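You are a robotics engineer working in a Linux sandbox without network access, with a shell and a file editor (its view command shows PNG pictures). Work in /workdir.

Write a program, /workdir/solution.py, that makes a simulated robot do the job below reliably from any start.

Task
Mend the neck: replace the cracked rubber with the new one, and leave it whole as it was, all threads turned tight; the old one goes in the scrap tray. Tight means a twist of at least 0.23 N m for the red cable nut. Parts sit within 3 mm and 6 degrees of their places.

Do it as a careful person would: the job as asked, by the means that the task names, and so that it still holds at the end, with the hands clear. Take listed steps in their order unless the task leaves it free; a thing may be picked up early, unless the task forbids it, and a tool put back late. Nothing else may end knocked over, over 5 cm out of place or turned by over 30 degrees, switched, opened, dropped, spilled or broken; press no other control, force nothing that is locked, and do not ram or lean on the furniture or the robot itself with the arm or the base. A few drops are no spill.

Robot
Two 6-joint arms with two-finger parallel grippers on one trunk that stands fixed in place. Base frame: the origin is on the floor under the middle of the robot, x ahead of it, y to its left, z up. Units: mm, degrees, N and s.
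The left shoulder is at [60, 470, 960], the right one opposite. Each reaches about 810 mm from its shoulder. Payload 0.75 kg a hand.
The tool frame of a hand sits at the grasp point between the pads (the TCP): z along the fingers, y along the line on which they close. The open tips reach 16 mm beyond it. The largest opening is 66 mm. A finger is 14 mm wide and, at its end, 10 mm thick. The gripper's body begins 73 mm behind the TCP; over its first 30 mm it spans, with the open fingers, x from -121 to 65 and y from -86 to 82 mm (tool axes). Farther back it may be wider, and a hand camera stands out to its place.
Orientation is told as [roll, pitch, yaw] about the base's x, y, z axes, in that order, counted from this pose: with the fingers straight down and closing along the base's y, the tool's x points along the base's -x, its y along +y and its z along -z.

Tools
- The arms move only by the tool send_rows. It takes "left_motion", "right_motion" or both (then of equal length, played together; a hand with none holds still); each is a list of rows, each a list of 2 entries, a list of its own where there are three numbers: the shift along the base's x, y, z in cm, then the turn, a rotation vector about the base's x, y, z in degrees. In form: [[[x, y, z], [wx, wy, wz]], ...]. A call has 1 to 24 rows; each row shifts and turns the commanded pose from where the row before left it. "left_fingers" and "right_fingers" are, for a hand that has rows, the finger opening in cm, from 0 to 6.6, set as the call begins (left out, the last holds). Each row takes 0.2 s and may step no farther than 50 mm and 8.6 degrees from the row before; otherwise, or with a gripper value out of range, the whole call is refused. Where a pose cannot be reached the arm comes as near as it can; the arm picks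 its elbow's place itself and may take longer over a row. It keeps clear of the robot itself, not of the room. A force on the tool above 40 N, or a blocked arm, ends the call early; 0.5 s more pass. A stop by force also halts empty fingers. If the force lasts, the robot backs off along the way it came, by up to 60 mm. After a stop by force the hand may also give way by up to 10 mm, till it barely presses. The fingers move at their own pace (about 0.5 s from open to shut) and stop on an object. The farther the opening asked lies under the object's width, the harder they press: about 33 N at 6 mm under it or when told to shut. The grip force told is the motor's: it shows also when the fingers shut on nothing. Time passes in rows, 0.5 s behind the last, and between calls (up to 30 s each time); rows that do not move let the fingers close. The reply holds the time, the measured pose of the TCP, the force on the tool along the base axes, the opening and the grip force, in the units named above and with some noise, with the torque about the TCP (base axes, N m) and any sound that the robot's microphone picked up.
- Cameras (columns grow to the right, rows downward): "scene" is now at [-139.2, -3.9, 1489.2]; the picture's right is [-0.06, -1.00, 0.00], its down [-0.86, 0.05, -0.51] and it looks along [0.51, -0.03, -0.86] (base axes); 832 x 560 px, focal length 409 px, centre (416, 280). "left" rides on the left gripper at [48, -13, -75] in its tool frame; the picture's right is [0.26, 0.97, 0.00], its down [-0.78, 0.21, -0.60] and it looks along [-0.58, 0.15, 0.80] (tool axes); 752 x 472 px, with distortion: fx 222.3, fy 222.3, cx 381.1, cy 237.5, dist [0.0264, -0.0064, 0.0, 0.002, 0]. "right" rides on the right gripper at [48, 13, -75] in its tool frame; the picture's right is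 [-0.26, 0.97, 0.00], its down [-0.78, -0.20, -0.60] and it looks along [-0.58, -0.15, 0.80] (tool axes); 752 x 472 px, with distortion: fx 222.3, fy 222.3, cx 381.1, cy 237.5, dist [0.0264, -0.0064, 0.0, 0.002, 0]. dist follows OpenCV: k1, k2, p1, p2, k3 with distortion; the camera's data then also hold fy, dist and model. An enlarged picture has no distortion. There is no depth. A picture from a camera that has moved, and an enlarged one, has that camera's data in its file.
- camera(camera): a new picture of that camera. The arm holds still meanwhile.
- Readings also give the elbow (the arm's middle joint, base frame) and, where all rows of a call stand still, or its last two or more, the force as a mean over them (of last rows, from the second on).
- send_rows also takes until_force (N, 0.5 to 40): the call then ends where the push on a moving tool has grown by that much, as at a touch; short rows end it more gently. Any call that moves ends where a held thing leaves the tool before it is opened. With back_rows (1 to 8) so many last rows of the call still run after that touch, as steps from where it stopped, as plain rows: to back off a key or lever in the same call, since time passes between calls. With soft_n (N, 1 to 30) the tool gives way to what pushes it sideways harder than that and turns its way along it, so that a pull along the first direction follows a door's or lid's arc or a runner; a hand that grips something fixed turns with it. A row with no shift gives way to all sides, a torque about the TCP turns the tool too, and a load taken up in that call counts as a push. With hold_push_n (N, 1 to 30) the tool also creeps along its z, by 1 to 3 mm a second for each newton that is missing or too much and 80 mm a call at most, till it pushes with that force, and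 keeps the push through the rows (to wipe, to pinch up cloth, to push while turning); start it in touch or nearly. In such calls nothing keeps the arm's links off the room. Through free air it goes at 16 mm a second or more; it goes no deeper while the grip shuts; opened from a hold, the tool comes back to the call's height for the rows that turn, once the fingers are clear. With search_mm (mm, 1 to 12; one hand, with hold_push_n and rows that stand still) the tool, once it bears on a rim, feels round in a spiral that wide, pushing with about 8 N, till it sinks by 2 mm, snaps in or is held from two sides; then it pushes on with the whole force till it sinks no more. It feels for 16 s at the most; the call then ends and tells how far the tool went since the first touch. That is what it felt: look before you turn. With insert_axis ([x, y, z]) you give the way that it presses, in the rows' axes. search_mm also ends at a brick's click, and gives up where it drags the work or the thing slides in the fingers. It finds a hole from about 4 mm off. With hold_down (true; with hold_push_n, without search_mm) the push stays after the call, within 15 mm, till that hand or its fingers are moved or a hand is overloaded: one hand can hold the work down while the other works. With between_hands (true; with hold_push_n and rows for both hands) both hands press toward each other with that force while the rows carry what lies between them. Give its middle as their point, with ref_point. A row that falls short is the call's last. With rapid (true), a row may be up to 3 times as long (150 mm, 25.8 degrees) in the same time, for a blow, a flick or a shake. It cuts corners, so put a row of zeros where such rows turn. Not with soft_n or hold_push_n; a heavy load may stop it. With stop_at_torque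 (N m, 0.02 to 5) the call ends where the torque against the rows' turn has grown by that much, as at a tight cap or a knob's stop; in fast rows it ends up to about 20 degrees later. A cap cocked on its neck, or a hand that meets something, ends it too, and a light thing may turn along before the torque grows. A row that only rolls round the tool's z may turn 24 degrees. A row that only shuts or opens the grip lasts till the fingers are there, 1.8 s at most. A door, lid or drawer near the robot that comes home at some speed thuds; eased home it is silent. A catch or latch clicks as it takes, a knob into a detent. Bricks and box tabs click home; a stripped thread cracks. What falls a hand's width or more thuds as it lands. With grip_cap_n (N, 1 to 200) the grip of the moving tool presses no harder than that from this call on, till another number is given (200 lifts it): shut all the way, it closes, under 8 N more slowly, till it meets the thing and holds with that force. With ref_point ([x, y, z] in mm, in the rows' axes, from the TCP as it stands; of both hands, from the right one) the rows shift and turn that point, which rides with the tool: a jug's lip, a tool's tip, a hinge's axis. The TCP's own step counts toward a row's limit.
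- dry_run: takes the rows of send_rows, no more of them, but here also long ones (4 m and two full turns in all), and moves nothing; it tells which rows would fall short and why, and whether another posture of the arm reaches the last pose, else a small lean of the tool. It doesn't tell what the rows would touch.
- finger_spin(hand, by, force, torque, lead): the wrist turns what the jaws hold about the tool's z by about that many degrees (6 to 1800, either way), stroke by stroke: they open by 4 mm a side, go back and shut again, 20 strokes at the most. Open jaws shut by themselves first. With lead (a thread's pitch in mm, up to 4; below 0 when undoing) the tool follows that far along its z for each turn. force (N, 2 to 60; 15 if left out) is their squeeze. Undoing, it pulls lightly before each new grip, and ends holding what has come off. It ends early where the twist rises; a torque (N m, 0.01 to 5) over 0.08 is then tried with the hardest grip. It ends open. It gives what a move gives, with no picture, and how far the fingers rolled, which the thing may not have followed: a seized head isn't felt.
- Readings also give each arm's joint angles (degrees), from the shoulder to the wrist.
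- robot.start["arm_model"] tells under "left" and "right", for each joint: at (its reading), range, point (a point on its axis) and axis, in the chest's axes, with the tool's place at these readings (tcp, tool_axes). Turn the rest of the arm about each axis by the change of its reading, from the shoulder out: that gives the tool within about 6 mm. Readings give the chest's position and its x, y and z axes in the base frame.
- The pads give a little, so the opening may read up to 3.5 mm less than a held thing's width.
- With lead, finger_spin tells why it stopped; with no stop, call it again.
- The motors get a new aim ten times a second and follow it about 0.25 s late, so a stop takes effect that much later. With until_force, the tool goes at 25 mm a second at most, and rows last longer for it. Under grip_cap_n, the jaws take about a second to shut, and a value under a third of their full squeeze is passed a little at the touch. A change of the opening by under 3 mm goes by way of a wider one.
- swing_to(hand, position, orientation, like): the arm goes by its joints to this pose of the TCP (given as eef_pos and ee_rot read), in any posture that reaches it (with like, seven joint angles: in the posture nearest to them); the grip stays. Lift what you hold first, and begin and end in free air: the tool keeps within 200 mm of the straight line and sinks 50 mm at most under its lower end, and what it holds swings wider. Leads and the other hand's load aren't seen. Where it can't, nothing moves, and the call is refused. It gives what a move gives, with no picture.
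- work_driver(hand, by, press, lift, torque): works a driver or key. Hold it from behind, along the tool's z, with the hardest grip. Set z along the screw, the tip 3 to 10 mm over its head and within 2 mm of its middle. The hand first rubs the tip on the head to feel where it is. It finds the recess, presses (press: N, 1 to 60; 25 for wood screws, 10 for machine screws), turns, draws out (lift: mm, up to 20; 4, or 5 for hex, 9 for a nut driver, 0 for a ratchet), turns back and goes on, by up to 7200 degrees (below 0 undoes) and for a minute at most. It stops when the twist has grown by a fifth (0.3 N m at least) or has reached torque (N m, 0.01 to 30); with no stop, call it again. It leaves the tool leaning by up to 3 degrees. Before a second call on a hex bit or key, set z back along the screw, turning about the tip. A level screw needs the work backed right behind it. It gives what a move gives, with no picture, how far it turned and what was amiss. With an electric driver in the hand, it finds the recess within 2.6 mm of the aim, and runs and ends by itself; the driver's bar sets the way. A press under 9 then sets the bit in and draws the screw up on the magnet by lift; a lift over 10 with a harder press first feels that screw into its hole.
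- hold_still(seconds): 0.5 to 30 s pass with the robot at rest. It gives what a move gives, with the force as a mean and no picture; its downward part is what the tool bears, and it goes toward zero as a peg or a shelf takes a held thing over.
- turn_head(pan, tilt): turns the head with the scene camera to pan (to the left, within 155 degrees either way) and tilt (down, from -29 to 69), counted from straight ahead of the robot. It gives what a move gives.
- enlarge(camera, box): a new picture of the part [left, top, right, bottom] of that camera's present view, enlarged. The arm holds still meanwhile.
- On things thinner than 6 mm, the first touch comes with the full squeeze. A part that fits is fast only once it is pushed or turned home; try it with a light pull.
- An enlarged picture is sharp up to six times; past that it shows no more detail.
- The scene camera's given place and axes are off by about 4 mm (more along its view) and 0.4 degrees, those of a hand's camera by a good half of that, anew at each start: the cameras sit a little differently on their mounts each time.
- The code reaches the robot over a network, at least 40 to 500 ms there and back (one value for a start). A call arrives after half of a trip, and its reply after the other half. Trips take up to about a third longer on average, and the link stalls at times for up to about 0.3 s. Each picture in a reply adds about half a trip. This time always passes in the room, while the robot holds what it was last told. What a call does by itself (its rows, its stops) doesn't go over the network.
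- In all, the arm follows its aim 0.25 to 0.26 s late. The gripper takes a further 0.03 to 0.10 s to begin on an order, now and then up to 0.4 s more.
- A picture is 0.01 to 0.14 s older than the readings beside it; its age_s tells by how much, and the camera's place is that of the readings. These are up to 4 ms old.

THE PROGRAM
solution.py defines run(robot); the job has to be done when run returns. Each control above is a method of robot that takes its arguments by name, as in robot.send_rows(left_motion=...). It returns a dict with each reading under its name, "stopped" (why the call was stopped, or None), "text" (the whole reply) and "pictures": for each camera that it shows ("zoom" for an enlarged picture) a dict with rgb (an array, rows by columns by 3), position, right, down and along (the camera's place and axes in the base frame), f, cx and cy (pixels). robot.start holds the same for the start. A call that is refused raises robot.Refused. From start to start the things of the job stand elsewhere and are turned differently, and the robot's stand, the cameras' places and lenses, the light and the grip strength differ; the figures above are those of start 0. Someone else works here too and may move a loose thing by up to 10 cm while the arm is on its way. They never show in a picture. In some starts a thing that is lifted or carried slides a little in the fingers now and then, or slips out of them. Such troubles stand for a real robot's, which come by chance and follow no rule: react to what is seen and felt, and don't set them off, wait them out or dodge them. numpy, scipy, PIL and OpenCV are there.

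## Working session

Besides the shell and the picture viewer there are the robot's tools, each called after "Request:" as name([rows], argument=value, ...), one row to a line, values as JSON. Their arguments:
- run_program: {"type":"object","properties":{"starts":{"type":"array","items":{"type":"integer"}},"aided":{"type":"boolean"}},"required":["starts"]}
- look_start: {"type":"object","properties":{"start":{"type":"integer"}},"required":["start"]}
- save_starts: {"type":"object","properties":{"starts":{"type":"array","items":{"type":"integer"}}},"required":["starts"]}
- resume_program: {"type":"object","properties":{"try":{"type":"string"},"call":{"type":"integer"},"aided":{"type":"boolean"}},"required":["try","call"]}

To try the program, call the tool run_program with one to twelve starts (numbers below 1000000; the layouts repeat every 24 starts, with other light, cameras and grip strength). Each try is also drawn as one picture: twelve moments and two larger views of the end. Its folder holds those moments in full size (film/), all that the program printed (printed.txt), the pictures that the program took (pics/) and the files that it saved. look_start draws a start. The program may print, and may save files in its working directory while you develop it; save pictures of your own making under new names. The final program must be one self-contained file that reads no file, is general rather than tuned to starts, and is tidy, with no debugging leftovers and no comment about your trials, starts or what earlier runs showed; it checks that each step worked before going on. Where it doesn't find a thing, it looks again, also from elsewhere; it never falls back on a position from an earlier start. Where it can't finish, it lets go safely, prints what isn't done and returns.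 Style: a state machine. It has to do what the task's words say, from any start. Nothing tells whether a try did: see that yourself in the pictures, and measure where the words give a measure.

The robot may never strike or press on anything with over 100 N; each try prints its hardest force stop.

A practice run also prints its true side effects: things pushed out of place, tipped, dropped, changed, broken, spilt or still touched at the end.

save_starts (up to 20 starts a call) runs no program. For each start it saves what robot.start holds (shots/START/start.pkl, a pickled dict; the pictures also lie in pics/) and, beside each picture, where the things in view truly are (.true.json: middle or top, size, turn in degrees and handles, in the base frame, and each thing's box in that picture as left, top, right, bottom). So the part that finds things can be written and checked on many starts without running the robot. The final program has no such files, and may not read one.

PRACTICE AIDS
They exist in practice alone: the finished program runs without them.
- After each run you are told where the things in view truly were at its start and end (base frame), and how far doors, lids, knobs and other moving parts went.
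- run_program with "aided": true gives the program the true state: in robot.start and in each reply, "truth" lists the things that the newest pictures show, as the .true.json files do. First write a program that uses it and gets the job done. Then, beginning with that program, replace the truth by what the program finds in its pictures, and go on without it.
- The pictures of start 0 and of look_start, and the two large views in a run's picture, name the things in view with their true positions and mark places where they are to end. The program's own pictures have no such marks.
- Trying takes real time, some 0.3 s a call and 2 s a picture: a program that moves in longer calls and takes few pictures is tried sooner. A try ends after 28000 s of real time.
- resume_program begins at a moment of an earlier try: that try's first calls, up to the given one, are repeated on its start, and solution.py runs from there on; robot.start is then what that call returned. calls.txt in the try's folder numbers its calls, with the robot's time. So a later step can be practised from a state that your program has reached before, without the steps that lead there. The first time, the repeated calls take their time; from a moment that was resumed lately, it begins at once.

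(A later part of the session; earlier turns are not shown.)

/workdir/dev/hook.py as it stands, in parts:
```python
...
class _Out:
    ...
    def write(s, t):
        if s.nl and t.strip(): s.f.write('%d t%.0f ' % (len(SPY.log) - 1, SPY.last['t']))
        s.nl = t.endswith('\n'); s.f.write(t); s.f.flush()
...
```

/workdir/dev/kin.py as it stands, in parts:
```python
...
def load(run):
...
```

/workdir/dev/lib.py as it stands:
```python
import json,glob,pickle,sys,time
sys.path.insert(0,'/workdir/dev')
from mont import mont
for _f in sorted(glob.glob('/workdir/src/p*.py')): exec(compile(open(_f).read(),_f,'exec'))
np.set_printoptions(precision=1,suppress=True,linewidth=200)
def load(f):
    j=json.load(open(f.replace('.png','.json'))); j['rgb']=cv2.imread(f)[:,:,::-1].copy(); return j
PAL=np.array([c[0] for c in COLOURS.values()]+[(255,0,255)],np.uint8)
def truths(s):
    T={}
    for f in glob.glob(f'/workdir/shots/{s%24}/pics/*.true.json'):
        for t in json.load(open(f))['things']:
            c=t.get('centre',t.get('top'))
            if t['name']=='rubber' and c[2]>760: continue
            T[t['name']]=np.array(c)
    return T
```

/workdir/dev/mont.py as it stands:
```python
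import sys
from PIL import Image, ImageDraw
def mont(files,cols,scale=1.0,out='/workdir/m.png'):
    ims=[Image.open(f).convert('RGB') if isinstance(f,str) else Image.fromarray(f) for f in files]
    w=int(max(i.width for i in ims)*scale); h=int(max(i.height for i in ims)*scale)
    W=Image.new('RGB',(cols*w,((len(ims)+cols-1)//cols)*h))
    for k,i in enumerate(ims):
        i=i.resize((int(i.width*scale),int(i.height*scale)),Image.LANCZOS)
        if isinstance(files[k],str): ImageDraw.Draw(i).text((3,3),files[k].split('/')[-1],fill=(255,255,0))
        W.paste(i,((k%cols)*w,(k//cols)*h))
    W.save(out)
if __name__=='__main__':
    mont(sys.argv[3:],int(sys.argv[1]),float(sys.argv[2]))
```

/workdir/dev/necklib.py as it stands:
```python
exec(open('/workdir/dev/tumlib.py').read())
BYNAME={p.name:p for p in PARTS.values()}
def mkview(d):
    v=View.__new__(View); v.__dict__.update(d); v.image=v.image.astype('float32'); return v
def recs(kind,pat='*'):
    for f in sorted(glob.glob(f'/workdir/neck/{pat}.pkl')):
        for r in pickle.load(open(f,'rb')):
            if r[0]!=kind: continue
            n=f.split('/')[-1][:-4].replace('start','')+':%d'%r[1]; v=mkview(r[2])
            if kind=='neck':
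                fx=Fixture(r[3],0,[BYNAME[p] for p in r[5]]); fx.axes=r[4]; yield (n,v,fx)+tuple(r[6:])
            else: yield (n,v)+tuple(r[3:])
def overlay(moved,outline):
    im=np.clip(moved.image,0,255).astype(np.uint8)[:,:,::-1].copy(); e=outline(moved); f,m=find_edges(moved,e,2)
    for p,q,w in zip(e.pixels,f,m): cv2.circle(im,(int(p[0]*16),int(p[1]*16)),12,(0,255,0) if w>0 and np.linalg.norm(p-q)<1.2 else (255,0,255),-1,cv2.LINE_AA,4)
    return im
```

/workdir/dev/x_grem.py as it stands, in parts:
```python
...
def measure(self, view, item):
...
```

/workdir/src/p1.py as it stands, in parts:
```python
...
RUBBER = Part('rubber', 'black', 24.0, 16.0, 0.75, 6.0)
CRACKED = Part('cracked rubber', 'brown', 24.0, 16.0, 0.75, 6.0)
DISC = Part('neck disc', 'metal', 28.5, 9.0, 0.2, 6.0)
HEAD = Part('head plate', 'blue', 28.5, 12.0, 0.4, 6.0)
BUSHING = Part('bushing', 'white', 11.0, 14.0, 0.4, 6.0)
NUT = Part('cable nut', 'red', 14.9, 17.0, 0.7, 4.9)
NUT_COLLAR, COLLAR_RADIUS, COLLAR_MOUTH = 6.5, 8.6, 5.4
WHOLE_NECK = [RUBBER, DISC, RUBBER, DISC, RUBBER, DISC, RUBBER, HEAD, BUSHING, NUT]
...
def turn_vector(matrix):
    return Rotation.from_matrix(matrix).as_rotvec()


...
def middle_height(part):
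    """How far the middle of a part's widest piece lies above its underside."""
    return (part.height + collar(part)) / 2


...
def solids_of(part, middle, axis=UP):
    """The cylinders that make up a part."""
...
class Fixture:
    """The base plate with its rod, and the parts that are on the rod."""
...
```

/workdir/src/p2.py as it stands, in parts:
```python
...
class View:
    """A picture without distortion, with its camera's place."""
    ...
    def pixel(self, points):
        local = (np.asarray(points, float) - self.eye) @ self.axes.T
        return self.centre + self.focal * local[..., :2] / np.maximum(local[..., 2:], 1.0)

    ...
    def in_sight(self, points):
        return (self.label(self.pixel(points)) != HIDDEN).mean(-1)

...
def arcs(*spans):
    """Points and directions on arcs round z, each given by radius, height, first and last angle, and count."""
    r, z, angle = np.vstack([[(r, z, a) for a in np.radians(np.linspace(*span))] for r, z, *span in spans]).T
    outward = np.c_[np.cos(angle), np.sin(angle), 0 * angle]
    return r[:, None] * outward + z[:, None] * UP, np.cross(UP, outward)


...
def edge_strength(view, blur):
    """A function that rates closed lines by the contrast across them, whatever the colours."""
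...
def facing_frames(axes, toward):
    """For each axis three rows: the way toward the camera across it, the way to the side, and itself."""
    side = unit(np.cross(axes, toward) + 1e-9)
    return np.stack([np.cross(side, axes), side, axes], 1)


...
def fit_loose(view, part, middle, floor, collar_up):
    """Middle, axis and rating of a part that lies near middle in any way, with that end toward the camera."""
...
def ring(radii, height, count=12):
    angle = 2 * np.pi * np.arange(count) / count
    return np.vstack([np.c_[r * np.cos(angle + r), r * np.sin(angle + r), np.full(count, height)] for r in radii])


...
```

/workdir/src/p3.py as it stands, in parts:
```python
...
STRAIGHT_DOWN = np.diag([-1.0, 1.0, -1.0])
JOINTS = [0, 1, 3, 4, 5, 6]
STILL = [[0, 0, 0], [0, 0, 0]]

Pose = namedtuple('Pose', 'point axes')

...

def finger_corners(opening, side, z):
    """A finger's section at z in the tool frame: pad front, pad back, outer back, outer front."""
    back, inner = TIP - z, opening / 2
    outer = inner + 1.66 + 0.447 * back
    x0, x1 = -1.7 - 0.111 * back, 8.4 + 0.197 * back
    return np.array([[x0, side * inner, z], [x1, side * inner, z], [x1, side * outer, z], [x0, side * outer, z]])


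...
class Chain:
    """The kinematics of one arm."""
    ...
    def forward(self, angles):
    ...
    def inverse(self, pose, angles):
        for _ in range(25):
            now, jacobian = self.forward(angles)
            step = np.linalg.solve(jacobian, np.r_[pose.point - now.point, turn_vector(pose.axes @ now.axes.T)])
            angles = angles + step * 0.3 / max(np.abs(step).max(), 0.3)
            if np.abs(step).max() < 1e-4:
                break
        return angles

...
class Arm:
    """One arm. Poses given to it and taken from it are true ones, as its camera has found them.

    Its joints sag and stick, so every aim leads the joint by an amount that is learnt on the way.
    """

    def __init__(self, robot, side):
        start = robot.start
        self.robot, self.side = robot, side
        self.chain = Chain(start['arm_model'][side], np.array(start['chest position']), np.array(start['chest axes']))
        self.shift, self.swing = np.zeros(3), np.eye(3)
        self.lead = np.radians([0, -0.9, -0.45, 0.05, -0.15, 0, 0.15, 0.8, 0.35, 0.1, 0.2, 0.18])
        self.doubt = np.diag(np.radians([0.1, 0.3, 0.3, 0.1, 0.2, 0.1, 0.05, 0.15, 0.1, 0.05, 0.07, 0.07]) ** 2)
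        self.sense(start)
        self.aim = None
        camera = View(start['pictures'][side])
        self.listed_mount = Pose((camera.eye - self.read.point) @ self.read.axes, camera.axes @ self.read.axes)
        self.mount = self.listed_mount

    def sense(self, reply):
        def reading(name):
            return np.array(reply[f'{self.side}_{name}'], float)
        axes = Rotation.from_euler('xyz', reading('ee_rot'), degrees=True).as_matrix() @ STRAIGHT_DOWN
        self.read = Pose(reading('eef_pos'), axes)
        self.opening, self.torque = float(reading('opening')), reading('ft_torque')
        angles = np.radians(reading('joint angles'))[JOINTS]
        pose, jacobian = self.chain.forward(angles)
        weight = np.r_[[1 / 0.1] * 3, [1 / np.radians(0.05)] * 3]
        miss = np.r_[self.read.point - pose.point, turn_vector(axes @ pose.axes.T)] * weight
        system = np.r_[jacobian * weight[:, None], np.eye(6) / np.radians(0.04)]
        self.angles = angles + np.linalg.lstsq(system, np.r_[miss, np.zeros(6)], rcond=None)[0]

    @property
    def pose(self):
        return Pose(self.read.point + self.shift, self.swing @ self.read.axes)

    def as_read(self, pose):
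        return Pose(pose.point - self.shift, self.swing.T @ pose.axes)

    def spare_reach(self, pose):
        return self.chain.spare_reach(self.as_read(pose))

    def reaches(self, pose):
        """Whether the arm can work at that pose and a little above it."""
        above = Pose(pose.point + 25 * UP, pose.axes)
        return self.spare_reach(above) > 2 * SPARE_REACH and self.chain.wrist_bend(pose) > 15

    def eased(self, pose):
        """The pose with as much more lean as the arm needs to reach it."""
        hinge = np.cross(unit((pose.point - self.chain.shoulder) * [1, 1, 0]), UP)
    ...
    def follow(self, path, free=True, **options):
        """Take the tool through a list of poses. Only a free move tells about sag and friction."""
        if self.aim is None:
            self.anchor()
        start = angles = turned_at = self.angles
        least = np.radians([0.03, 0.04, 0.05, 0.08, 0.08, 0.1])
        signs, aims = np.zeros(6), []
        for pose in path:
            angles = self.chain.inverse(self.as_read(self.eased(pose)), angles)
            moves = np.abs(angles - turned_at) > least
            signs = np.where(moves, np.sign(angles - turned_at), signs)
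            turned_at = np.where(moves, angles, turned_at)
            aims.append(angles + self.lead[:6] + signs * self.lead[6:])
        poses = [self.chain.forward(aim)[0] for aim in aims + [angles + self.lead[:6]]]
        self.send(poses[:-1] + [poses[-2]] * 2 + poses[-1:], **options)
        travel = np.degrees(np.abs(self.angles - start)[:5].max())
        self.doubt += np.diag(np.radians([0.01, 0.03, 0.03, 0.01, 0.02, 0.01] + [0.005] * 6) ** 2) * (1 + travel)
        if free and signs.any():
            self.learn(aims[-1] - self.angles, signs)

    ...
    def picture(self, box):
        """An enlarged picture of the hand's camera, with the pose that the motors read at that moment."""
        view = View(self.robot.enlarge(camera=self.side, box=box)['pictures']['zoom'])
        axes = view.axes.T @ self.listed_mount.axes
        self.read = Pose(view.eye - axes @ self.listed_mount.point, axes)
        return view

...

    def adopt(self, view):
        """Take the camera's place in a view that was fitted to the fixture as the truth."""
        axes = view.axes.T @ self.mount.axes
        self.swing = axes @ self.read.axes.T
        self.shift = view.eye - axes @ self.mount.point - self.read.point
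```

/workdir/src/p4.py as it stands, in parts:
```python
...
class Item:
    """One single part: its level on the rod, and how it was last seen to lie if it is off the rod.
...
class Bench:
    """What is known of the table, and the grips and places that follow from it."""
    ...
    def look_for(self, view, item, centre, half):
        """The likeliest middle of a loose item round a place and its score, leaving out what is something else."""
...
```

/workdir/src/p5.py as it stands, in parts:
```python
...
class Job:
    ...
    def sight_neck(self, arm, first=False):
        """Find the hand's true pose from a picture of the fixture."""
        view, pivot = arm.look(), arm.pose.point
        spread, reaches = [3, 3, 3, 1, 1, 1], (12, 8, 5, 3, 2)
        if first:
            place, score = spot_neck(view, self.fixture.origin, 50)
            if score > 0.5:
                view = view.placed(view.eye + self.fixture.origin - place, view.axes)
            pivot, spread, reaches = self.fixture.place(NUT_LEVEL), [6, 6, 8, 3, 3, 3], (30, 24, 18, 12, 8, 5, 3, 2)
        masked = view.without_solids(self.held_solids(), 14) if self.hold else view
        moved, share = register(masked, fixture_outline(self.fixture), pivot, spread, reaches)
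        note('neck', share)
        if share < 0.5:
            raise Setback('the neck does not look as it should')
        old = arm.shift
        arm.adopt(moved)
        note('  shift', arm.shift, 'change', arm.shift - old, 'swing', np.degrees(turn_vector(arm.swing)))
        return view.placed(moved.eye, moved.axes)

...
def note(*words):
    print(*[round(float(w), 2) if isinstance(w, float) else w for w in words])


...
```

```bash
cd /workdir && for r in runs/0*; do if [ -f $r/log.txt ]; then grep -H -B3 "left the tool\|slipped out" $r/log.txt | grep -v GREMLIN | grep "pick\|left the tool\|slipped" | cut -c1-170; fi; done | grep -v "018_\|017_" | head -50
```

```text
runs/013_start13/log.txt:104 t205 Setback in lay_down: stopped in row 6 (left hand): the held thing left the tool; the commanded pose is now the measured one
runs/013_start13/log.txt:339 t656 Setback in fetch: stopped in row 15 (left hand): the held thing left the tool; the commanded pose is now the measured one
runs/013_start3/log.txt:811 t1354 Setback in tighten: stopped in row 11 (left hand): the held thing left the tool; the commanded pose is now the measured one
runs/014_start13/log.txt:80 t149 Setback in lay_down: stopped in row 15 (left hand): the held thing left the tool; the commanded pose is now the measured one
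runs/014_start17/log.txt:221 t427 Setback in fetch: stopped in row 15 (right hand): the held thing left the tool; the commanded pose is now the measured one
runs/014_start7/log.txt:124 t242 Setback in take_off: stopped in row 10 (right hand): the held thing left the tool; the commanded pose is now the measured one
runs/016_start5/log.txt-216 t398 pick rubber [ 4.2  0.  11. ] 12.04 46.5
runs/016_start5/log.txt:218 t405 Setback in put_on: stopped in row 10 (left hand): the held thing left the tool; the commanded pose is now the measured one
runs/019_start1/log.txt:64 t164 Setback stopped in row 9 (left hand): the held thing left the tool; the commanded pose is now the measured one
```

```bash
cd /workdir && cat dev/tumlib.py dev/t_loose.py; ls tumble | wc -l; ls tumble | tr '\n' ' ' | cut -c1-1500; cat dev/lg.sh; nproc
```

```text
exec(open('/workdir/dev/lib.py').read())
PARTS={'red cable nut':NUT,'cable bushing':BUSHING,'blue head plate':HEAD,'rubber':RUBBER,'neck disc':DISC,'cracked rubber':CRACKED}
def tumbles(pat='*'):
    for f in sorted(glob.glob(f'/workdir/tumble/{pat}.pkl')):
        d,t,o,ax,n=pickle.load(open(f,'rb')); v=View.__new__(View); v.__dict__.update(d); v.image=v.image.astype('float32')
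        fx=Fixture(o,0,WHOLE_NECK[:n]); fx.axes=ax
        if n>4: fx.parts[4]=CRACKED
        yield f.split('/')[-1][:-4],v,t,fx
def sheet(tiles,cols):
    while len(tiles)%cols: tiles.append(tiles[0]*0)
    cv2.imwrite('/workdir/m.png',np.vstack([np.hstack(tiles[i:i+cols]) for i in range(0,len(tiles),cols)]))
def crop(im,c,h=90,size=220):
    M=np.array([[size/(2*h),0,size/2-c[0]*size/(2*h)],[0,size/(2*h),size/2-c[1]*size/(2*h)]]); return cv2.warpAffine(im,M,(size,size))
exec(open('/workdir/dev/necklib.py').read())
T=[]; rng=np.random.default_rng(0)
def draw(v,part,m,ax,im):
    for s in solids_of(part,m-middle_height(part)*ax,ax):
        for z in (0,s.height):
            fr=facing_frames(ax[None],v.eye-m)[0]; P=s.base+z*ax+ring([s.radius],0,40)@fr
            for p in v.pixel(P): cv2.circle(im,(int(p[0]*16),int(p[1]*16)),8,(0,255,255),-1,cv2.LINE_AA,4)
for n,v,t,fx in tumbles(sys.argv[1] if len(sys.argv)>1 else '*'):
    part=PARTS[t['name']]; c=np.array(t['centre']); floor=875 if c[2]>870 else 838 if c[2]>830 else TABLE
    places=grid(c,40,3); place,score=best_place(spot_part(v if floor>TABLE else v.without_solids(fx.solids()),part,places,floor),places)
    if score<0.2: place=c*[1,1,0]
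    t0=time.time(); R=[fit_loose(v,part,place+(floor+middle_height(part))*UP,floor,up) for up in (False,True)[:1+(part is NUT)]]
    m,ax,r=max(R,key=lambda x:x[2])
    print(n,part.name,'spot %.2f'%score,'tilt',t['tilt'],'fit %.0f'%np.degrees(np.arccos(ax[2])),m-c,[round(float(x[2]),2) for x in R],'%.1fs'%(time.time()-t0))
    im=np.clip(v.image,0,255).astype(np.uint8)[:,:,::-1].copy(); draw(v,part,m,ax,im); T.append(crop(im,v.pixel(c),100))
sheet(T,6)
93
0_122.pkl 0_91.pkl 14_115.pkl 14_142.pkl 14_195.pkl 14_97.pkl 2_108.pkl 2_127.pkl 2_145.pkl 2_166.pkl 2_185.pkl 2_205.pkl 2_234.pkl 2_253.pkl 3_119.pkl 3_176.pkl 3_93.pkl 9_122.pkl 9_144.pkl 9_162.pkl 9_181.pkl 9_90.pkl f013s13_217.pkl f013s13_234.pkl f013s13_259.pkl f013s13_296.pkl f013s13_315.pkl f013s13_334.pkl f013s13_354.pkl f013s13_373.pkl f013s4_180.pkl f013s4_203.pkl f013s4_223.pkl f013s4_243.pkl f013s4_262.pkl f013s4_282.pkl f013s4_305.pkl f014s13_173.pkl f014s13_211.pkl f014s13_239.pkl f014s13_262.pkl f014s13_285.pkl f014s13_306.pkl f014s13_326.pkl f014s13_346.pkl f014s17_175.pkl f014s17_195.pkl f014s17_216.pkl f014s17_240.pkl f014s7_190.pkl f014s7_223.pkl f014s7_249.pkl f014s7_270.pkl g18s11_125.pkl g18s11_131.pkl g18s11_165.pkl g18s11_190.pkl g18s11_217.pkl g18s11_226.pkl g18s11_261.pkl g18s11_267.pkl g18s11_312.pkl g18s11_319.pkl g18s11_325.pkl g18s11_333.pkl g18s11_342.pkl g18s11_387.pkl g18s11_394.pkl g18s11_400.pkl g18s11_409.pkl g18s11_416.pkl g18s11_451.pkl g18s11_457.pkl g18s11_95.pkl g18s6_151.pkl g18s6_180.pkl g18s6_205.pkl g18s6_230.pkl g18s6_257.pkl g18s8_104.pkl g18s8_130.pkl g18s8_154.pkl g18s8_161.pkl g18s8_167.pkl g18s8_207.pkl g18s8_214.pkl g18s8_233.pkl g18s8_240.pkl g18s8_247.pkl g18s8_254.pkl g18s8_274.pkl g18s8_303.pkl g18s8_98.pkl 
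#!/bin/bash
# dev/lg.sh run [from to]
awk -v a=${2:-0} -v b=${3:-99999} '$1>=a && $1<=b' /workdir/runs/$1/log.txt | grep -vE " (==|neck [0-9]|shift|turn|pull|tray|top|survey|nut lean) ?" | sed 's/  */ /g; s/\[ /[/g; s/; the commanded.*//; s/ t[0-9]* / /' | cut -c1-${W:-125}
2
```

```bash
cd /workdir && cp -r src dev/src_019 && python3 - <<'E'
import re
p='src/p3.py'; s=open(p).read()
s=s.replace("""STILL = [[0, 0, 0], [0, 0, 0]]
""","""STILL = [[0, 0, 0], [0, 0, 0]]
READING_ERRORS = np.r_[np.radians([1.3, 0.2, 0.2, 5, 2, 1.2]), 6, 6, 4]
""")
s=s.replace("""    Its joints sag and stick, so every aim leads the joint by an amount that is learnt on the way.
""","""    Each joint's reading is off by a constant. The joints also sag and stick, so every aim leads
    the joint by an amount that is learnt on the way.
""")
s=s.replace("self.shift, self.swing = np.zeros(3), np.eye(3)","self.offsets, self.shift = np.zeros(6), np.zeros(3)")
old=s[s.index("        axes = Rotation.from_euler('xyz', reading('ee_rot')"):s.index("    def reaches(self, pose):")]
new='''        self.opening, self.torque = float(reading('opening')), reading('ft_torque')
        self.angles = np.radians(reading('joint angles'))[JOINTS]
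        axes = Rotation.from_euler('xyz', reading('ee_rot'), degrees=True).as_matrix() @ STRAIGHT_DOWN
        self.refine(Pose(reading('eef_pos'), axes))

    def refine(self, read):
        """Make the joint angles agree with the tool's pose as it is read, which is told more finely."""
        pose, jacobian = self.chain.forward(self.angles)
        weight = np.r_[[1 / 0.1] * 3, [1 / np.radians(0.05)] * 3]
        system = np.r_[jacobian * weight[:, None], np.eye(6) / np.radians(0.04)]
        step = np.linalg.lstsq(system, np.r_[mismatch(pose, read) * weight, np.zeros(6)], rcond=None)[0]
        self.read, self.angles = read, self.angles + step

    @property
    def pose(self):
        point, axes = self.chain.forward(self.angles + self.offsets)[0]
        return Pose(point + self.shift, axes)

    def unshifted(self, pose):
        return Pose(pose.point - self.shift, pose.axes)

    def spare_reach(self, pose):
        return self.chain.spare_reach(self.unshifted(pose))

'''
s=s.replace(old,new)
s=s.replace("""def finger_corners(""",'''def mismatch(a, b):
    """The same as six numbers, in mm and radians."""
    return np.r_[b.point - a.point, turn_vector(b.axes @ a.axes.T)]


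def finger_corners(''',1)
s=s.replace("step = np.linalg.solve(jacobian, np.r_[pose.point - now.point, turn_vector(pose.axes @ now.axes.T)])","step = np.linalg.solve(jacobian, mismatch(now, pose))")
s=s.replace("angles = self.chain.inverse(self.as_read(self.eased(pose)), angles)","angles = self.chain.inverse(self.unshifted(self.eased(pose)), angles + self.offsets) - self.offsets")
s=s.replace("self.read = Pose(view.eye - axes @ self.listed_mount.point, axes)","self.refine(Pose(view.eye - axes @ self.listed_mount.point, axes))")
old=s[s.index("    def adopt(self, view):"):]
new='''    def adopt(self, view):
        """Take the camera's place in a view that was fitted to the fixture as true, with the likeliest reading errors."""
        axes = view.axes.T @ self.mount.axes
        true = Pose(view.eye - axes @ self.mount.point, axes)
        for _ in range(3):
            pose, jacobian = self.chain.forward(self.angles + self.offsets)
            miss = mismatch(pose, true) + jacobian @ self.offsets
            errors = READING_ERRORS * np.linalg.lstsq(np.c_[jacobian, np.eye(6, 3)] * READING_ERRORS, miss, rcond=None)[0]
            self.offsets, self.shift = errors[:6], errors[6:]
'''
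s=s.replace(old,new)
open(p,'w').write(s)
p='src/p5.py'; s=open(p).read()
s=s.replace("""        old = arm.shift
        arm.adopt(moved)
        note('  shift', arm.shift, 'change', arm.shift - old, 'swing', np.degrees(turn_vector(arm.swing)))
""","""        arm.adopt(moved)
        note('  shift', arm.shift, 'change', moved.eye - view.eye, 'offsets', np.degrees(arm.offsets))
""")
open(p,'w').write(s)
E
grep -n "swing\b\|as_read" src/p3.py src/p4.py src/p5.py | grep -v "^src/p3.py:\(5\|6\|7\)[0-9]:"
python3 - <<'E'
exec(open('/workdir/dev/kin.py').read().split("if __name__")[0])
for run in ('019_start11','016_start5','016_start16'):
    L=pickle.load(open(f'/workdir/runs/{run}/log.pkl','rb'))
    for side in ('left','right'):
        class R: start=dict(L[0]); 
        ch=Chain(L[0]['arm_model'][side],np.array(L[0]['chest position']),np.array(L[0]['chest axes']))
        a=Arm.__new__(Arm); a.chain=ch; a.side=side; M=[];M0=[]
        for e in L:
            if f'{side}_eef_pos' in e:
                a.sense(e); M.append(mismatch(ch.forward(a.angles)[0],a.read)); M0.append(mismatch(ch.forward(np.radians(e[f'{side}_joint angles'])[JOINTS])[0],a.read))
        for m in (M0,M): print(run,side,np.abs(m).max(0)*[1,1,1,57,57,57])
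E
```

```text
src/p3.py:257:            swing = turn(size / self.chain.hand * np.array([np.cos(row), np.sin(row), 0]))
src/p3.py:259:            path.append(Pose(wrist + swing @ (pose.point - wrist), swing @ pose.axes))
019_start11 left [0.85 0.75 1.09 0.14 0.13 0.13]
019_start11 left [0.12 0.15 0.09 0.07 0.09 0.07]
019_start11 right [0.55 0.4  0.52 0.11 0.13 0.14]
019_start11 right [0.11 0.11 0.1  0.06 0.06 0.06]
016_start5 left [0.68 0.74 0.93 0.13 0.15 0.15]
016_start5 left [0.16 0.12 0.09 0.07 0.09 0.08]
016_start5 right [0.44 0.46 0.63 0.12 0.1  0.1 ]
016_start5 right [0.11 0.08 0.07 0.08 0.06 0.06]
016_start16 left [0.78 0.55 0.47 0.11 0.14 0.13]
016_start16 left [0.11 0.11 0.08 0.06 0.06 0.06]
016_start16 right [0.81 0.72 0.97 0.19 0.15 0.14]
016_start16 right [0.13 0.17 0.09 0.08 0.09 0.07]
```

```bash
cd /workdir && cat dev/lib.py | head -20; cat > dev/tumlib.py <<'E'
import glob, pickle, sys, time
exec(''.join(open(f'/workdir/src/p{k}.py').read() for k in (1,2,3,4)))
np.set_printoptions(precision=1,suppress=True,linewidth=200)
def note(*a): pass
PARTS={'red cable nut':NUT,'cable bushing':BUSHING,'blue head plate':HEAD,'rubber':RUBBER,'neck disc':DISC,'cracked rubber':CRACKED}
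def tumbles(pat='*'):
    for f in sorted(glob.glob(f'/workdir/tumble/{pat}.pkl')):
        d,t,o,ax,n=pickle.load(open(f,'rb'))[:5]; v=View.__new__(View); v.__dict__.update(d); v.image=v.image.astype('float32')
        if t is None: continue
        fx=Fixture(o,0,WHOLE_NECK[:n]); fx.axes=ax
        if n>4: fx.parts[4]=CRACKED
        true=np.array([385+50*round((o[0]-385)/50),23+50*round((o[1]-23)/50),0])
        t=dict(t); t['centre']=np.array(t['centre'])+o-true
        yield f.split('/')[-1][:-4],v,t,fx
def bench_of(fx):
    b=Bench.__new__(Bench); b.fixture=fx; b.items=[]; b.scrap=Item(CRACKED,4); b.tray=None; b.lookalikes=np.zeros((0,3)); b.far_edge=np.array([-1000,1000]),np.array([900,900]); return b
def sheet(tiles,cols):
    while len(tiles)%cols: tiles.append(tiles[0]*0)
    cv2.imwrite('/workdir/m.png',np.vstack([np.hstack(tiles[i:i+cols]) for i in range(0,len(tiles),cols)]))
def crop(im,c,h=90,size=220):
    M=np.array([[size/(2*h),0,size/2-c[0]*size/(2*h)],[0,size/(2*h),size/2-c[1]*size/(2*h)]]); return cv2.warpAffine(im,M,(size,size))
def draw(v,part,m,ax,im):
    for s in solids_of(part,m,ax):
        for z in (0,s.height):
            fr=facing_frames(ax[None],v.eye-m)[0]; P=s.base+z*ax+ring([s.radius],0,40)@fr
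            for p in v.pixel(P): cv2.circle(im,(int(p[0]*16),int(p[1]*16)),8,(0,255,255),-1,cv2.LINE_AA,4)
E
cat > dev/t_loose.py <<'E'
exec(open('/workdir/dev/tumlib.py').read())
T=[]; ratings=[]
def note(*a):
    if a[0]=='loose': ratings[:]=a[3]
for n,v,t,fx in tumbles(sys.argv[1] if len(sys.argv)>1 else '*'):
    part=PARTS[t['name']]; c=t['centre']; b=bench_of(fx); it=Item(part,0); it.astray=True
    if v.in_sight(c+ring([part.radius],0))<0.5: continue
    it.middle,score=b.look_for(v,it,c+[6,-5,0],120); spot=it.middle
    ok=b.measure(v,it); tilt=np.degrees(np.arccos(it.axis[2])); want=t['tilt'] if part is NUT else min(t['tilt'],180-t['tilt'])
    bad=not ok or abs(tilt-want)>10 or np.linalg.norm((it.middle-c)[:2])>8
    if bad or len(sys.argv)>2:
        print(n,part.name,'spot %.2f'%score,spot-c,'tilt',t['tilt'],'fit %.0f'%tilt,it.middle-c,ratings,ok)
        im=np.clip(v.image,0,255).astype(np.uint8)[:,:,::-1].copy(); draw(v,part,it.middle,it.axis,im); T.append(crop(im,v.pixel(c),110))
        cv2.putText(T[-1],n,(3,14),0,0.5,(255,255,255))
sheet(T,6)
E
time python3 dev/t_loose.py
```

```text
import json,glob,pickle,sys,time
sys.path.insert(0,'/workdir/dev')
from mont import mont
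for _f in sorted(glob.glob('/workdir/src/p*.py')): exec(compile(open(_f).read(),_f,'exec'))
np.set_printoptions(precision=1,suppress=True,linewidth=200)
def load(f):
    j=json.load(open(f.replace('.png','.json'))); j['rgb']=cv2.imread(f)[:,:,::-1].copy(); return j
PAL=np.array([c[0] for c in COLOURS.values()]+[(255,0,255)],np.uint8)
def truths(s):
    T={}
    for f in glob.glob(f'/workdir/shots/{s%24}/pics/*.true.json'):
        for t in json.load(open(f))['things']:
            c=t.get('centre',t.get('top'))
            if t['name']=='rubber' and c[2]>760: continue
            T[t['name']]=np.array(c)
    return T
2_253 neck disc spot 0.62 [ 81.  -22.  -97.5] tilt 0 fit 0 [ 81.  -22.  -97.5] [1.75] False
3_176 neck disc spot 0.39 [ 13.5 -11.  -24.5] tilt 90 fit 83 [11.6 -3.9 -1.1] [2.55] True
9_162 rubber spot 0.57 [ -2.  -3. -16.] tilt 90 fit 89 [-13.6   0.1   0.2] [2.72] True
f013s4_180 rubber spot 0.99 [-10.    2.   -0.8] tilt 0 fit 0 [-11.1  -1.   -0. ] [3.3] True
f013s4_203 neck disc spot 0.98 [-12.   -0.5   0.3] tilt 0 fit 0 [-10.9  -1.   -0. ] [3.07] True
f013s4_223 neck disc spot 0.98 [-12.   -0.5   1.4] tilt 0 fit 0 [-10.8  -1.1  -0.1] [3.1] True
f013s4_243 rubber spot 0.98 [-13.   -1.    0.5] tilt 0 fit 0 [-11.  -1.  -0.] [3.21] True
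f013s4_262 head plate spot 0.99 [-11.   -1.    0.1] tilt 0 fit 0 [-11.1  -1.1  -0. ] [2.86] True
f013s4_282 bushing spot 0.98 [-12.   -0.5   0.6] tilt 0 fit 0 [-11.  -1.   0.] [3.33] True
f013s4_305 cable nut spot 0.98 [-12.   -0.5   4.8] tilt 0 fit 0 [-11.1  -1.    3.2] [3.23, 2.76] True
f014s13_306 cable nut spot 0.99 [ 0.  -2.   8.9] tilt 0 fit 180 [ 3.8 -0.9  2.2] [2.76, 3.11] True
f014s13_326 cable nut spot 0.99 [0.  1.  9.8] tilt 0 fit 180 [ 3.4 -1.1  2.4] [3.0, 3.35] True
f014s13_346 cable nut spot 0.99 [ 0.   1.  10.1] tilt 0 fit 180 [ 3.8 -1.   2. ] [2.98, 3.28] True
f014s7_190 rubber spot 0.99 [-10.5  -0.5  -0.2] tilt 0 fit 0 [-9.5 -1.7 -0. ] [3.23] True
f014s7_223 neck disc spot 0.99 [-10.5  -2.    0.4] tilt 0 fit 0 [-9.4 -1.8 -0.1] [2.94] True
f014s7_249 rubber spot 0.99 [-12.   -2.    0.3] tilt 0 fit 0 [-9.7 -1.7 -0. ] [3.18] True
f014s7_270 head plate spot 0.99 [-10.2  -2.6  -0.4] tilt 0 fit 0 [-9.7 -1.7  0. ] [3.01] True
g18s11_217 rubber spot 0.68 [ 9.  4. -9.] tilt 157 fit 25 [6.6 4.8 3.3] [2.78] True
g18s11_226 rubber spot 0.60 [12. 10.  3.] tilt 157 fit 0 [12. 10.  3.] [2.34] False
g18s11_267 rubber spot 0.71 [ 6. 16.  0.] tilt 0 fit 0 [ 6. 16.  0.] [1.84] False
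g18s11_312 rubber spot 0.99 [13.8 10.6  0. ] tilt 0 fit 0 [10.3  4.7  3.9] [3.72] True
g18s11_319 rubber spot 0.98 [-21.  -2.   0.] tilt 0 fit 0 [-21.  -2.   0.] [2.4] False
g18s11_325 rubber spot 0.54 [-6.  7. -9.] tilt 157 fit 0 [-6.  7. -9.] [2.34] False
g18s11_333 rubber spot 0.77 [ 15. -59. -20.] tilt 0 fit 26 [ 11.9 -61.7 -15. ] [2.97] True
g18s11_342 rubber spot 0.67 [ 6. 16.  0.] tilt 0 fit 0 [ 6.9 10.  16.6] [2.75] True
g18s11_387 rubber spot 0.99 [10.5  2.5  0. ] tilt 0 fit 0 [10.6  2.5  1.8] [3.72] True
g18s11_394 rubber spot 0.95 [-22.5  -3.5   0. ] tilt 0 fit 0 [-22.5  -3.5   0. ] [2.42] False
g18s11_400 rubber spot 0.87 [103.5  73.  -32. ] tilt 0 fit 0 [102.8  66.7 -38.9] [2.76] True
g18s11_409 rubber spot 0.49 [124.5  68.5 -32. ] tilt 0 fit 0 [124.5  68.5 -32. ] [2.2] False
g18s11_416 rubber spot 0.61 [-9.4  2.7 -9. ] tilt 157 fit 0 [-9.4  2.7 -9. ] [2.0] False
g18s11_457 rubber spot 0.55 [114. 109. -32.] tilt 0 fit 0 [119.5  81.9 -13.6] [2.6] True
g18s8_104 cable nut spot 0.99 [3.  1.  3.8] tilt 180 fit 0 [ 3.   0.4 -2.4] [3.5, 3.46] True
g18s8_207 rubber spot 0.95 [ 67.   8. -16.] tilt 90 fit 0 [ 68.2   8.5 -14.6] [3.26] True
g18s8_214 rubber spot 0.59 [102.4  97.4 -32. ] tilt 0 fit 0 [102.4  97.4 -32. ] [1.98] False
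g18s8_247 rubber spot 0.95 [ 67.   8. -16.] tilt 90 fit 0 [ 69.3   7.5 -15.5] [3.31] True
g18s8_254 rubber spot 0.70 [ 64.5  13.  -16. ] tilt 90 fit 0 [ 64.5  13.  -16. ] [2.02] False
real	2m18.081s
user	1m55.022s
sys	0m20.323s
```

```bash
cd /workdir && rm tumble/f013s4_* tumble/f014s7_*; python3 dev/t_loose.py 'g18*' all | cut -c1-120
```

```text
g18s11_125 bushing spot 0.99 [ 1.5  1.  -4. ] tilt 90 fit 89 [0.9 1.5 2.5] [3.04] True
g18s11_131 bushing spot 0.85 [-1.5  4.  -4. ] tilt 90 fit 85 [-2.7  5.3  4.7] [3.33] True
g18s11_165 bushing spot 0.99 [3.  5.5 0. ] tilt 180 fit 0 [2.7 5.8 2. ] [3.42] True
g18s11_190 head plate spot 0.99 [-1.5 -3.5  0. ] tilt 0 fit 0 [ 2.3 -1.2 -4.7] [2.89] True
g18s11_217 rubber spot 0.68 [ 9.  4. -9.] tilt 157 fit 25 [6.6 4.8 3.3] [2.78] True
g18s11_226 rubber spot 0.60 [12. 10.  3.] tilt 157 fit 0 [12. 10.  3.] [2.34] False
g18s11_267 rubber spot 0.71 [ 6. 16.  0.] tilt 0 fit 0 [ 6. 16.  0.] [1.84] False
g18s11_312 rubber spot 0.99 [13.8 10.6  0. ] tilt 0 fit 0 [10.3  4.7  3.9] [3.72] True
g18s11_319 rubber spot 0.98 [-21.  -2.   0.] tilt 0 fit 0 [-21.  -2.   0.] [2.4] False
g18s11_325 rubber spot 0.54 [-6.  7. -9.] tilt 157 fit 0 [-6.  7. -9.] [2.34] False
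g18s11_333 rubber spot 0.77 [ 15. -59. -20.] tilt 0 fit 26 [ 11.9 -61.7 -15. ] [2.97] True
g18s11_342 rubber spot 0.67 [ 6. 16.  0.] tilt 0 fit 0 [ 6.9 10.  16.6] [2.75] True
g18s11_387 rubber spot 0.99 [10.5  2.5  0. ] tilt 0 fit 0 [10.6  2.5  1.8] [3.72] True
g18s11_394 rubber spot 0.95 [-22.5  -3.5   0. ] tilt 0 fit 0 [-22.5  -3.5   0. ] [2.42] False
g18s11_400 rubber spot 0.87 [103.5  73.  -32. ] tilt 0 fit 0 [102.8  66.7 -38.9] [2.76] True
g18s11_409 rubber spot 0.49 [124.5  68.5 -32. ] tilt 0 fit 0 [124.5  68.5 -32. ] [2.2] False
g18s11_416 rubber spot 0.61 [-9.4  2.7 -9. ] tilt 157 fit 0 [-9.4  2.7 -9. ] [2.0] False
g18s11_457 rubber spot 0.55 [114. 109. -32.] tilt 0 fit 0 [119.5  81.9 -13.6] [2.6] True
g18s11_95 cable nut spot 0.99 [-1.  -1.   3.8] tilt 0 fit 0 [1.5 0.4 0.9] [3.17, 2.53] True
g18s6_151 cable nut spot 0.99 [1.5 1.  3.8] tilt 0 fit 0 [3.  0.8 2.6] [3.27, 2.6] True
g18s6_180 bushing spot 0.99 [1.5 2.5 0. ] tilt 0 fit 0 [ 3.4  1.5 -2.6] [3.44] True
g18s6_205 head plate spot 0.99 [1. 2. 0.] tilt 0 fit 0 [ 1.8  1.1 -0.6] [2.96] True
g18s6_230 rubber spot 0.99 [1.5 1.  0. ] tilt 0 fit 0 [0.8 0.6 1.1] [3.39] True
g18s6_257 neck disc spot 0.99 [0.  1.  0.5] tilt 0 fit 0 [ 1.1  0.9 -1.9] [3.0] True
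g18s8_104 cable nut spot 0.99 [3.  1.  3.8] tilt 180 fit 0 [ 3.   0.4 -2.4] [3.5, 3.46] True
g18s8_130 bushing spot 0.99 [1.8 4.6 0. ] tilt 0 fit 0 [2.5 3.3 0.5] [3.27] True
g18s8_154 head plate spot 0.80 [ 3. -2. -7.] tilt 15 fit 13 [0.8 4.5 2.3] [2.85] True
g18s8_161 head plate spot 0.80 [ 6.  4. -7.] tilt 15 fit 14 [-1.1  1.9 -0.6] [2.68] True
g18s8_167 head plate spot 0.80 [ 6.  4. -7.] tilt 15 fit 14 [-0.8  1.1  0.1] [2.73] True
g18s8_207 rubber spot 0.95 [ 67.   8. -16.] tilt 90 fit 0 [ 68.2   8.5 -14.6] [3.26] True
g18s8_214 rubber spot 0.59 [102.4  97.4 -32. ] tilt 0 fit 0 [102.4  97.4 -32. ] [1.98] False
g18s8_247 rubber spot 0.95 [ 67.   8. -16.] tilt 90 fit 0 [ 69.3   7.5 -15.5] [3.31] True
g18s8_254 rubber spot 0.70 [ 64.5  13.  -16. ] tilt 90 fit 0 [ 64.5  13.  -16. ] [2.02] False
g18s8_274 rubber spot 0.99 [-1.  0.  0.] tilt 180 fit 0 [ 1.   0.1 -0.4] [3.35] True
g18s8_303 neck disc spot 0.99 [0.  2.5 0.5] tilt 0 fit 0 [ 1.3  1.6 -0.3] [2.83] True
g18s8_98 cable nut spot 0.96 [-3.   2.5  3.8] tilt 180 fit 180 [ 1.1  1.3 -2.5] [2.8, 3.38] True
```

View /workdir/m.png

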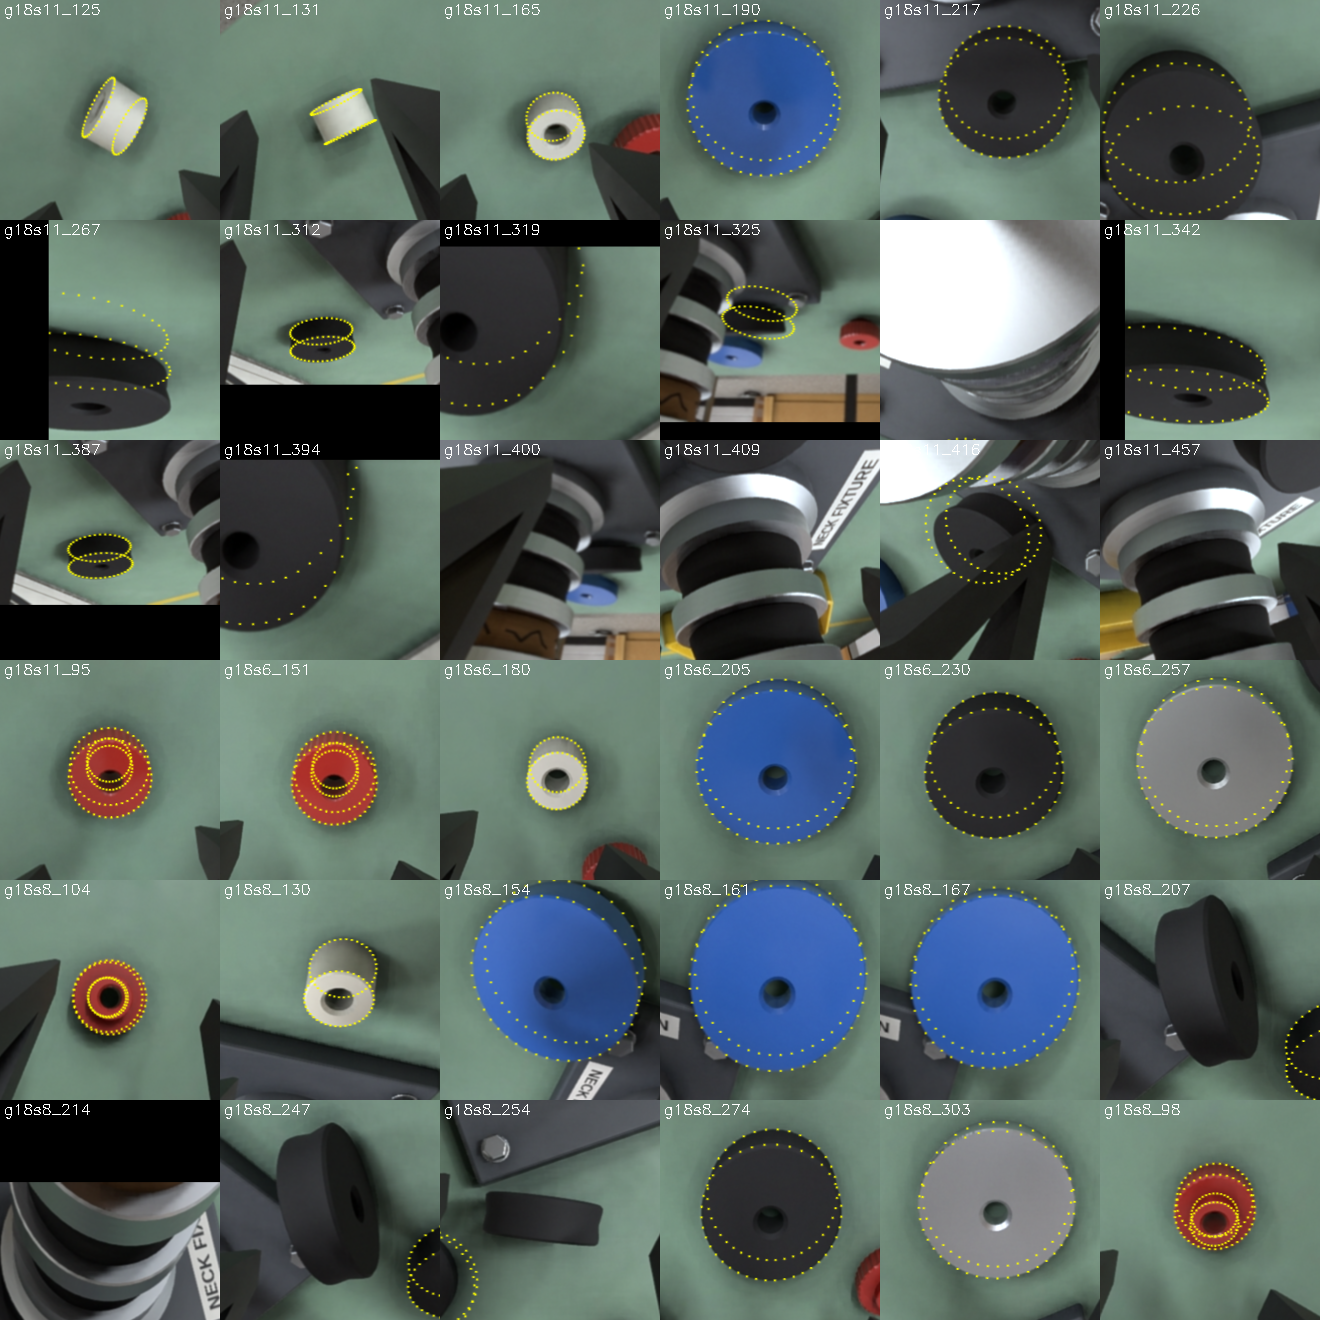

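```bash
cd /workdir && cat > /tmp/v.py <<'E'
exec(open('/workdir/dev/tumlib.py').read())
T=[]
for n,v,t,fx in tumbles('*'):
    if 'nut' in t['name']:
        im=np.clip(v.image,0,255).astype(np.uint8)[:,:,::-1].copy(); T.append(crop(im,v.pixel(t['centre']),60,180)); cv2.putText(T[-1],n+' %d'%t['tilt'],(3,14),0,0.45,(255,255,255))
sheet(T,6)
E
python3 /tmp/v.py
```

```text
(no output)
```

View /workdir/m.png

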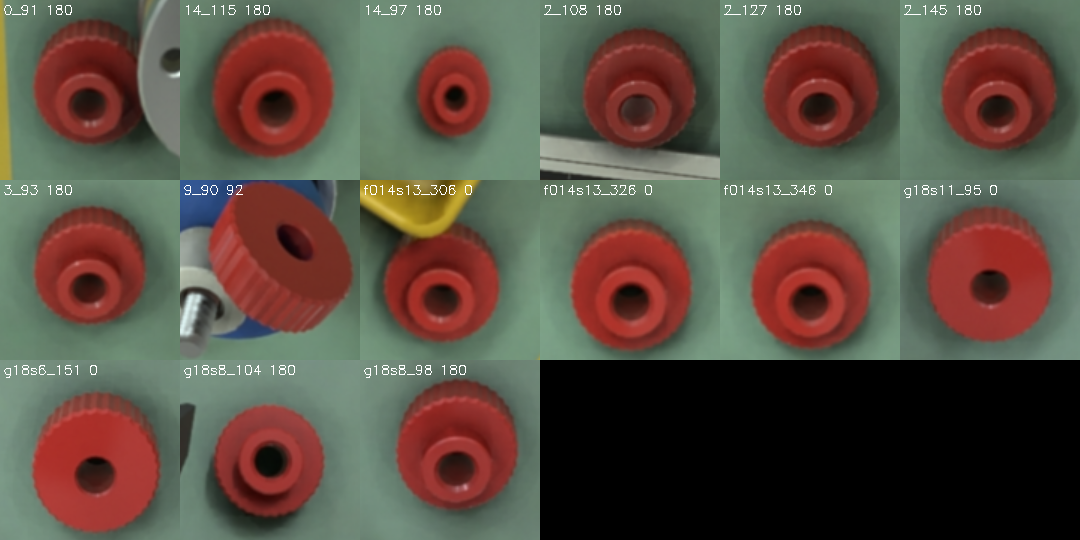

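```bash
cd /workdir && cat > /tmp/v.py <<'E'
exec(open('/workdir/dev/tumlib.py').read())
for n,v,t,fx in tumbles('*'):
    if 'nut' not in t['name']: continue
    c=t['centre']; b=bench_of(fx); it=Item(NUT,0)
    m,score=b.look_for(v,it,c,60); out=[]
    for up in (False,True):
        mm,ax,r=fit_loose(v,NUT,m,m[2]-middle_height(NUT),up)
        fr=facing_frames((-ax if up else ax)[None],v.eye-mm)
        p,a=arcs((COLLAR_RADIUS,NUT.height-middle_height(NUT)+NUT_COLLAR-0.5,0,345,24))
        out+=[r,edge_strength(v,0.8)(mm+p@fr,a@fr)[0]]
    print(n,t['tilt'],'upright %.2f ring %.2f | collar-up %.2f ring %.2f'%tuple(out))
E
python3 /tmp/v.py
```

```text
0_91 180 upright 2.56 ring 1.71 | collar-up 2.95 ring 2.27
14_115 180 upright 2.89 ring 1.05 | collar-up 3.22 ring 2.07
14_97 180 upright 3.42 ring 1.67 | collar-up 3.46 ring 2.04
2_108 180 upright 2.65 ring 1.56 | collar-up 3.17 ring 2.41
2_127 180 upright 2.80 ring 1.51 | collar-up 3.44 ring 2.28
2_145 180 upright 2.80 ring 1.50 | collar-up 3.43 ring 2.33
3_93 180 upright 2.78 ring 1.53 | collar-up 3.36 ring 2.14
9_90 92 upright 3.19 ring 0.44 | collar-up 2.48 ring 0.42
f014s13_306 0 upright 2.76 ring 1.52 | collar-up 3.12 ring 2.21
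f014s13_326 0 upright 3.00 ring 1.18 | collar-up 3.35 ring 2.17
f014s13_346 0 upright 2.98 ring 1.29 | collar-up 3.30 ring 2.16
g18s11_95 0 upright 3.17 ring 0.16 | collar-up 2.55 ring 0.03
g18s6_151 0 upright 3.26 ring 0.09 | collar-up 2.60 ring 0.02
g18s8_104 180 upright 3.51 ring 1.59 | collar-up 3.46 ring 1.71
g18s8_98 180 upright 2.84 ring 1.31 | collar-up 3.38 ring 2.13
```

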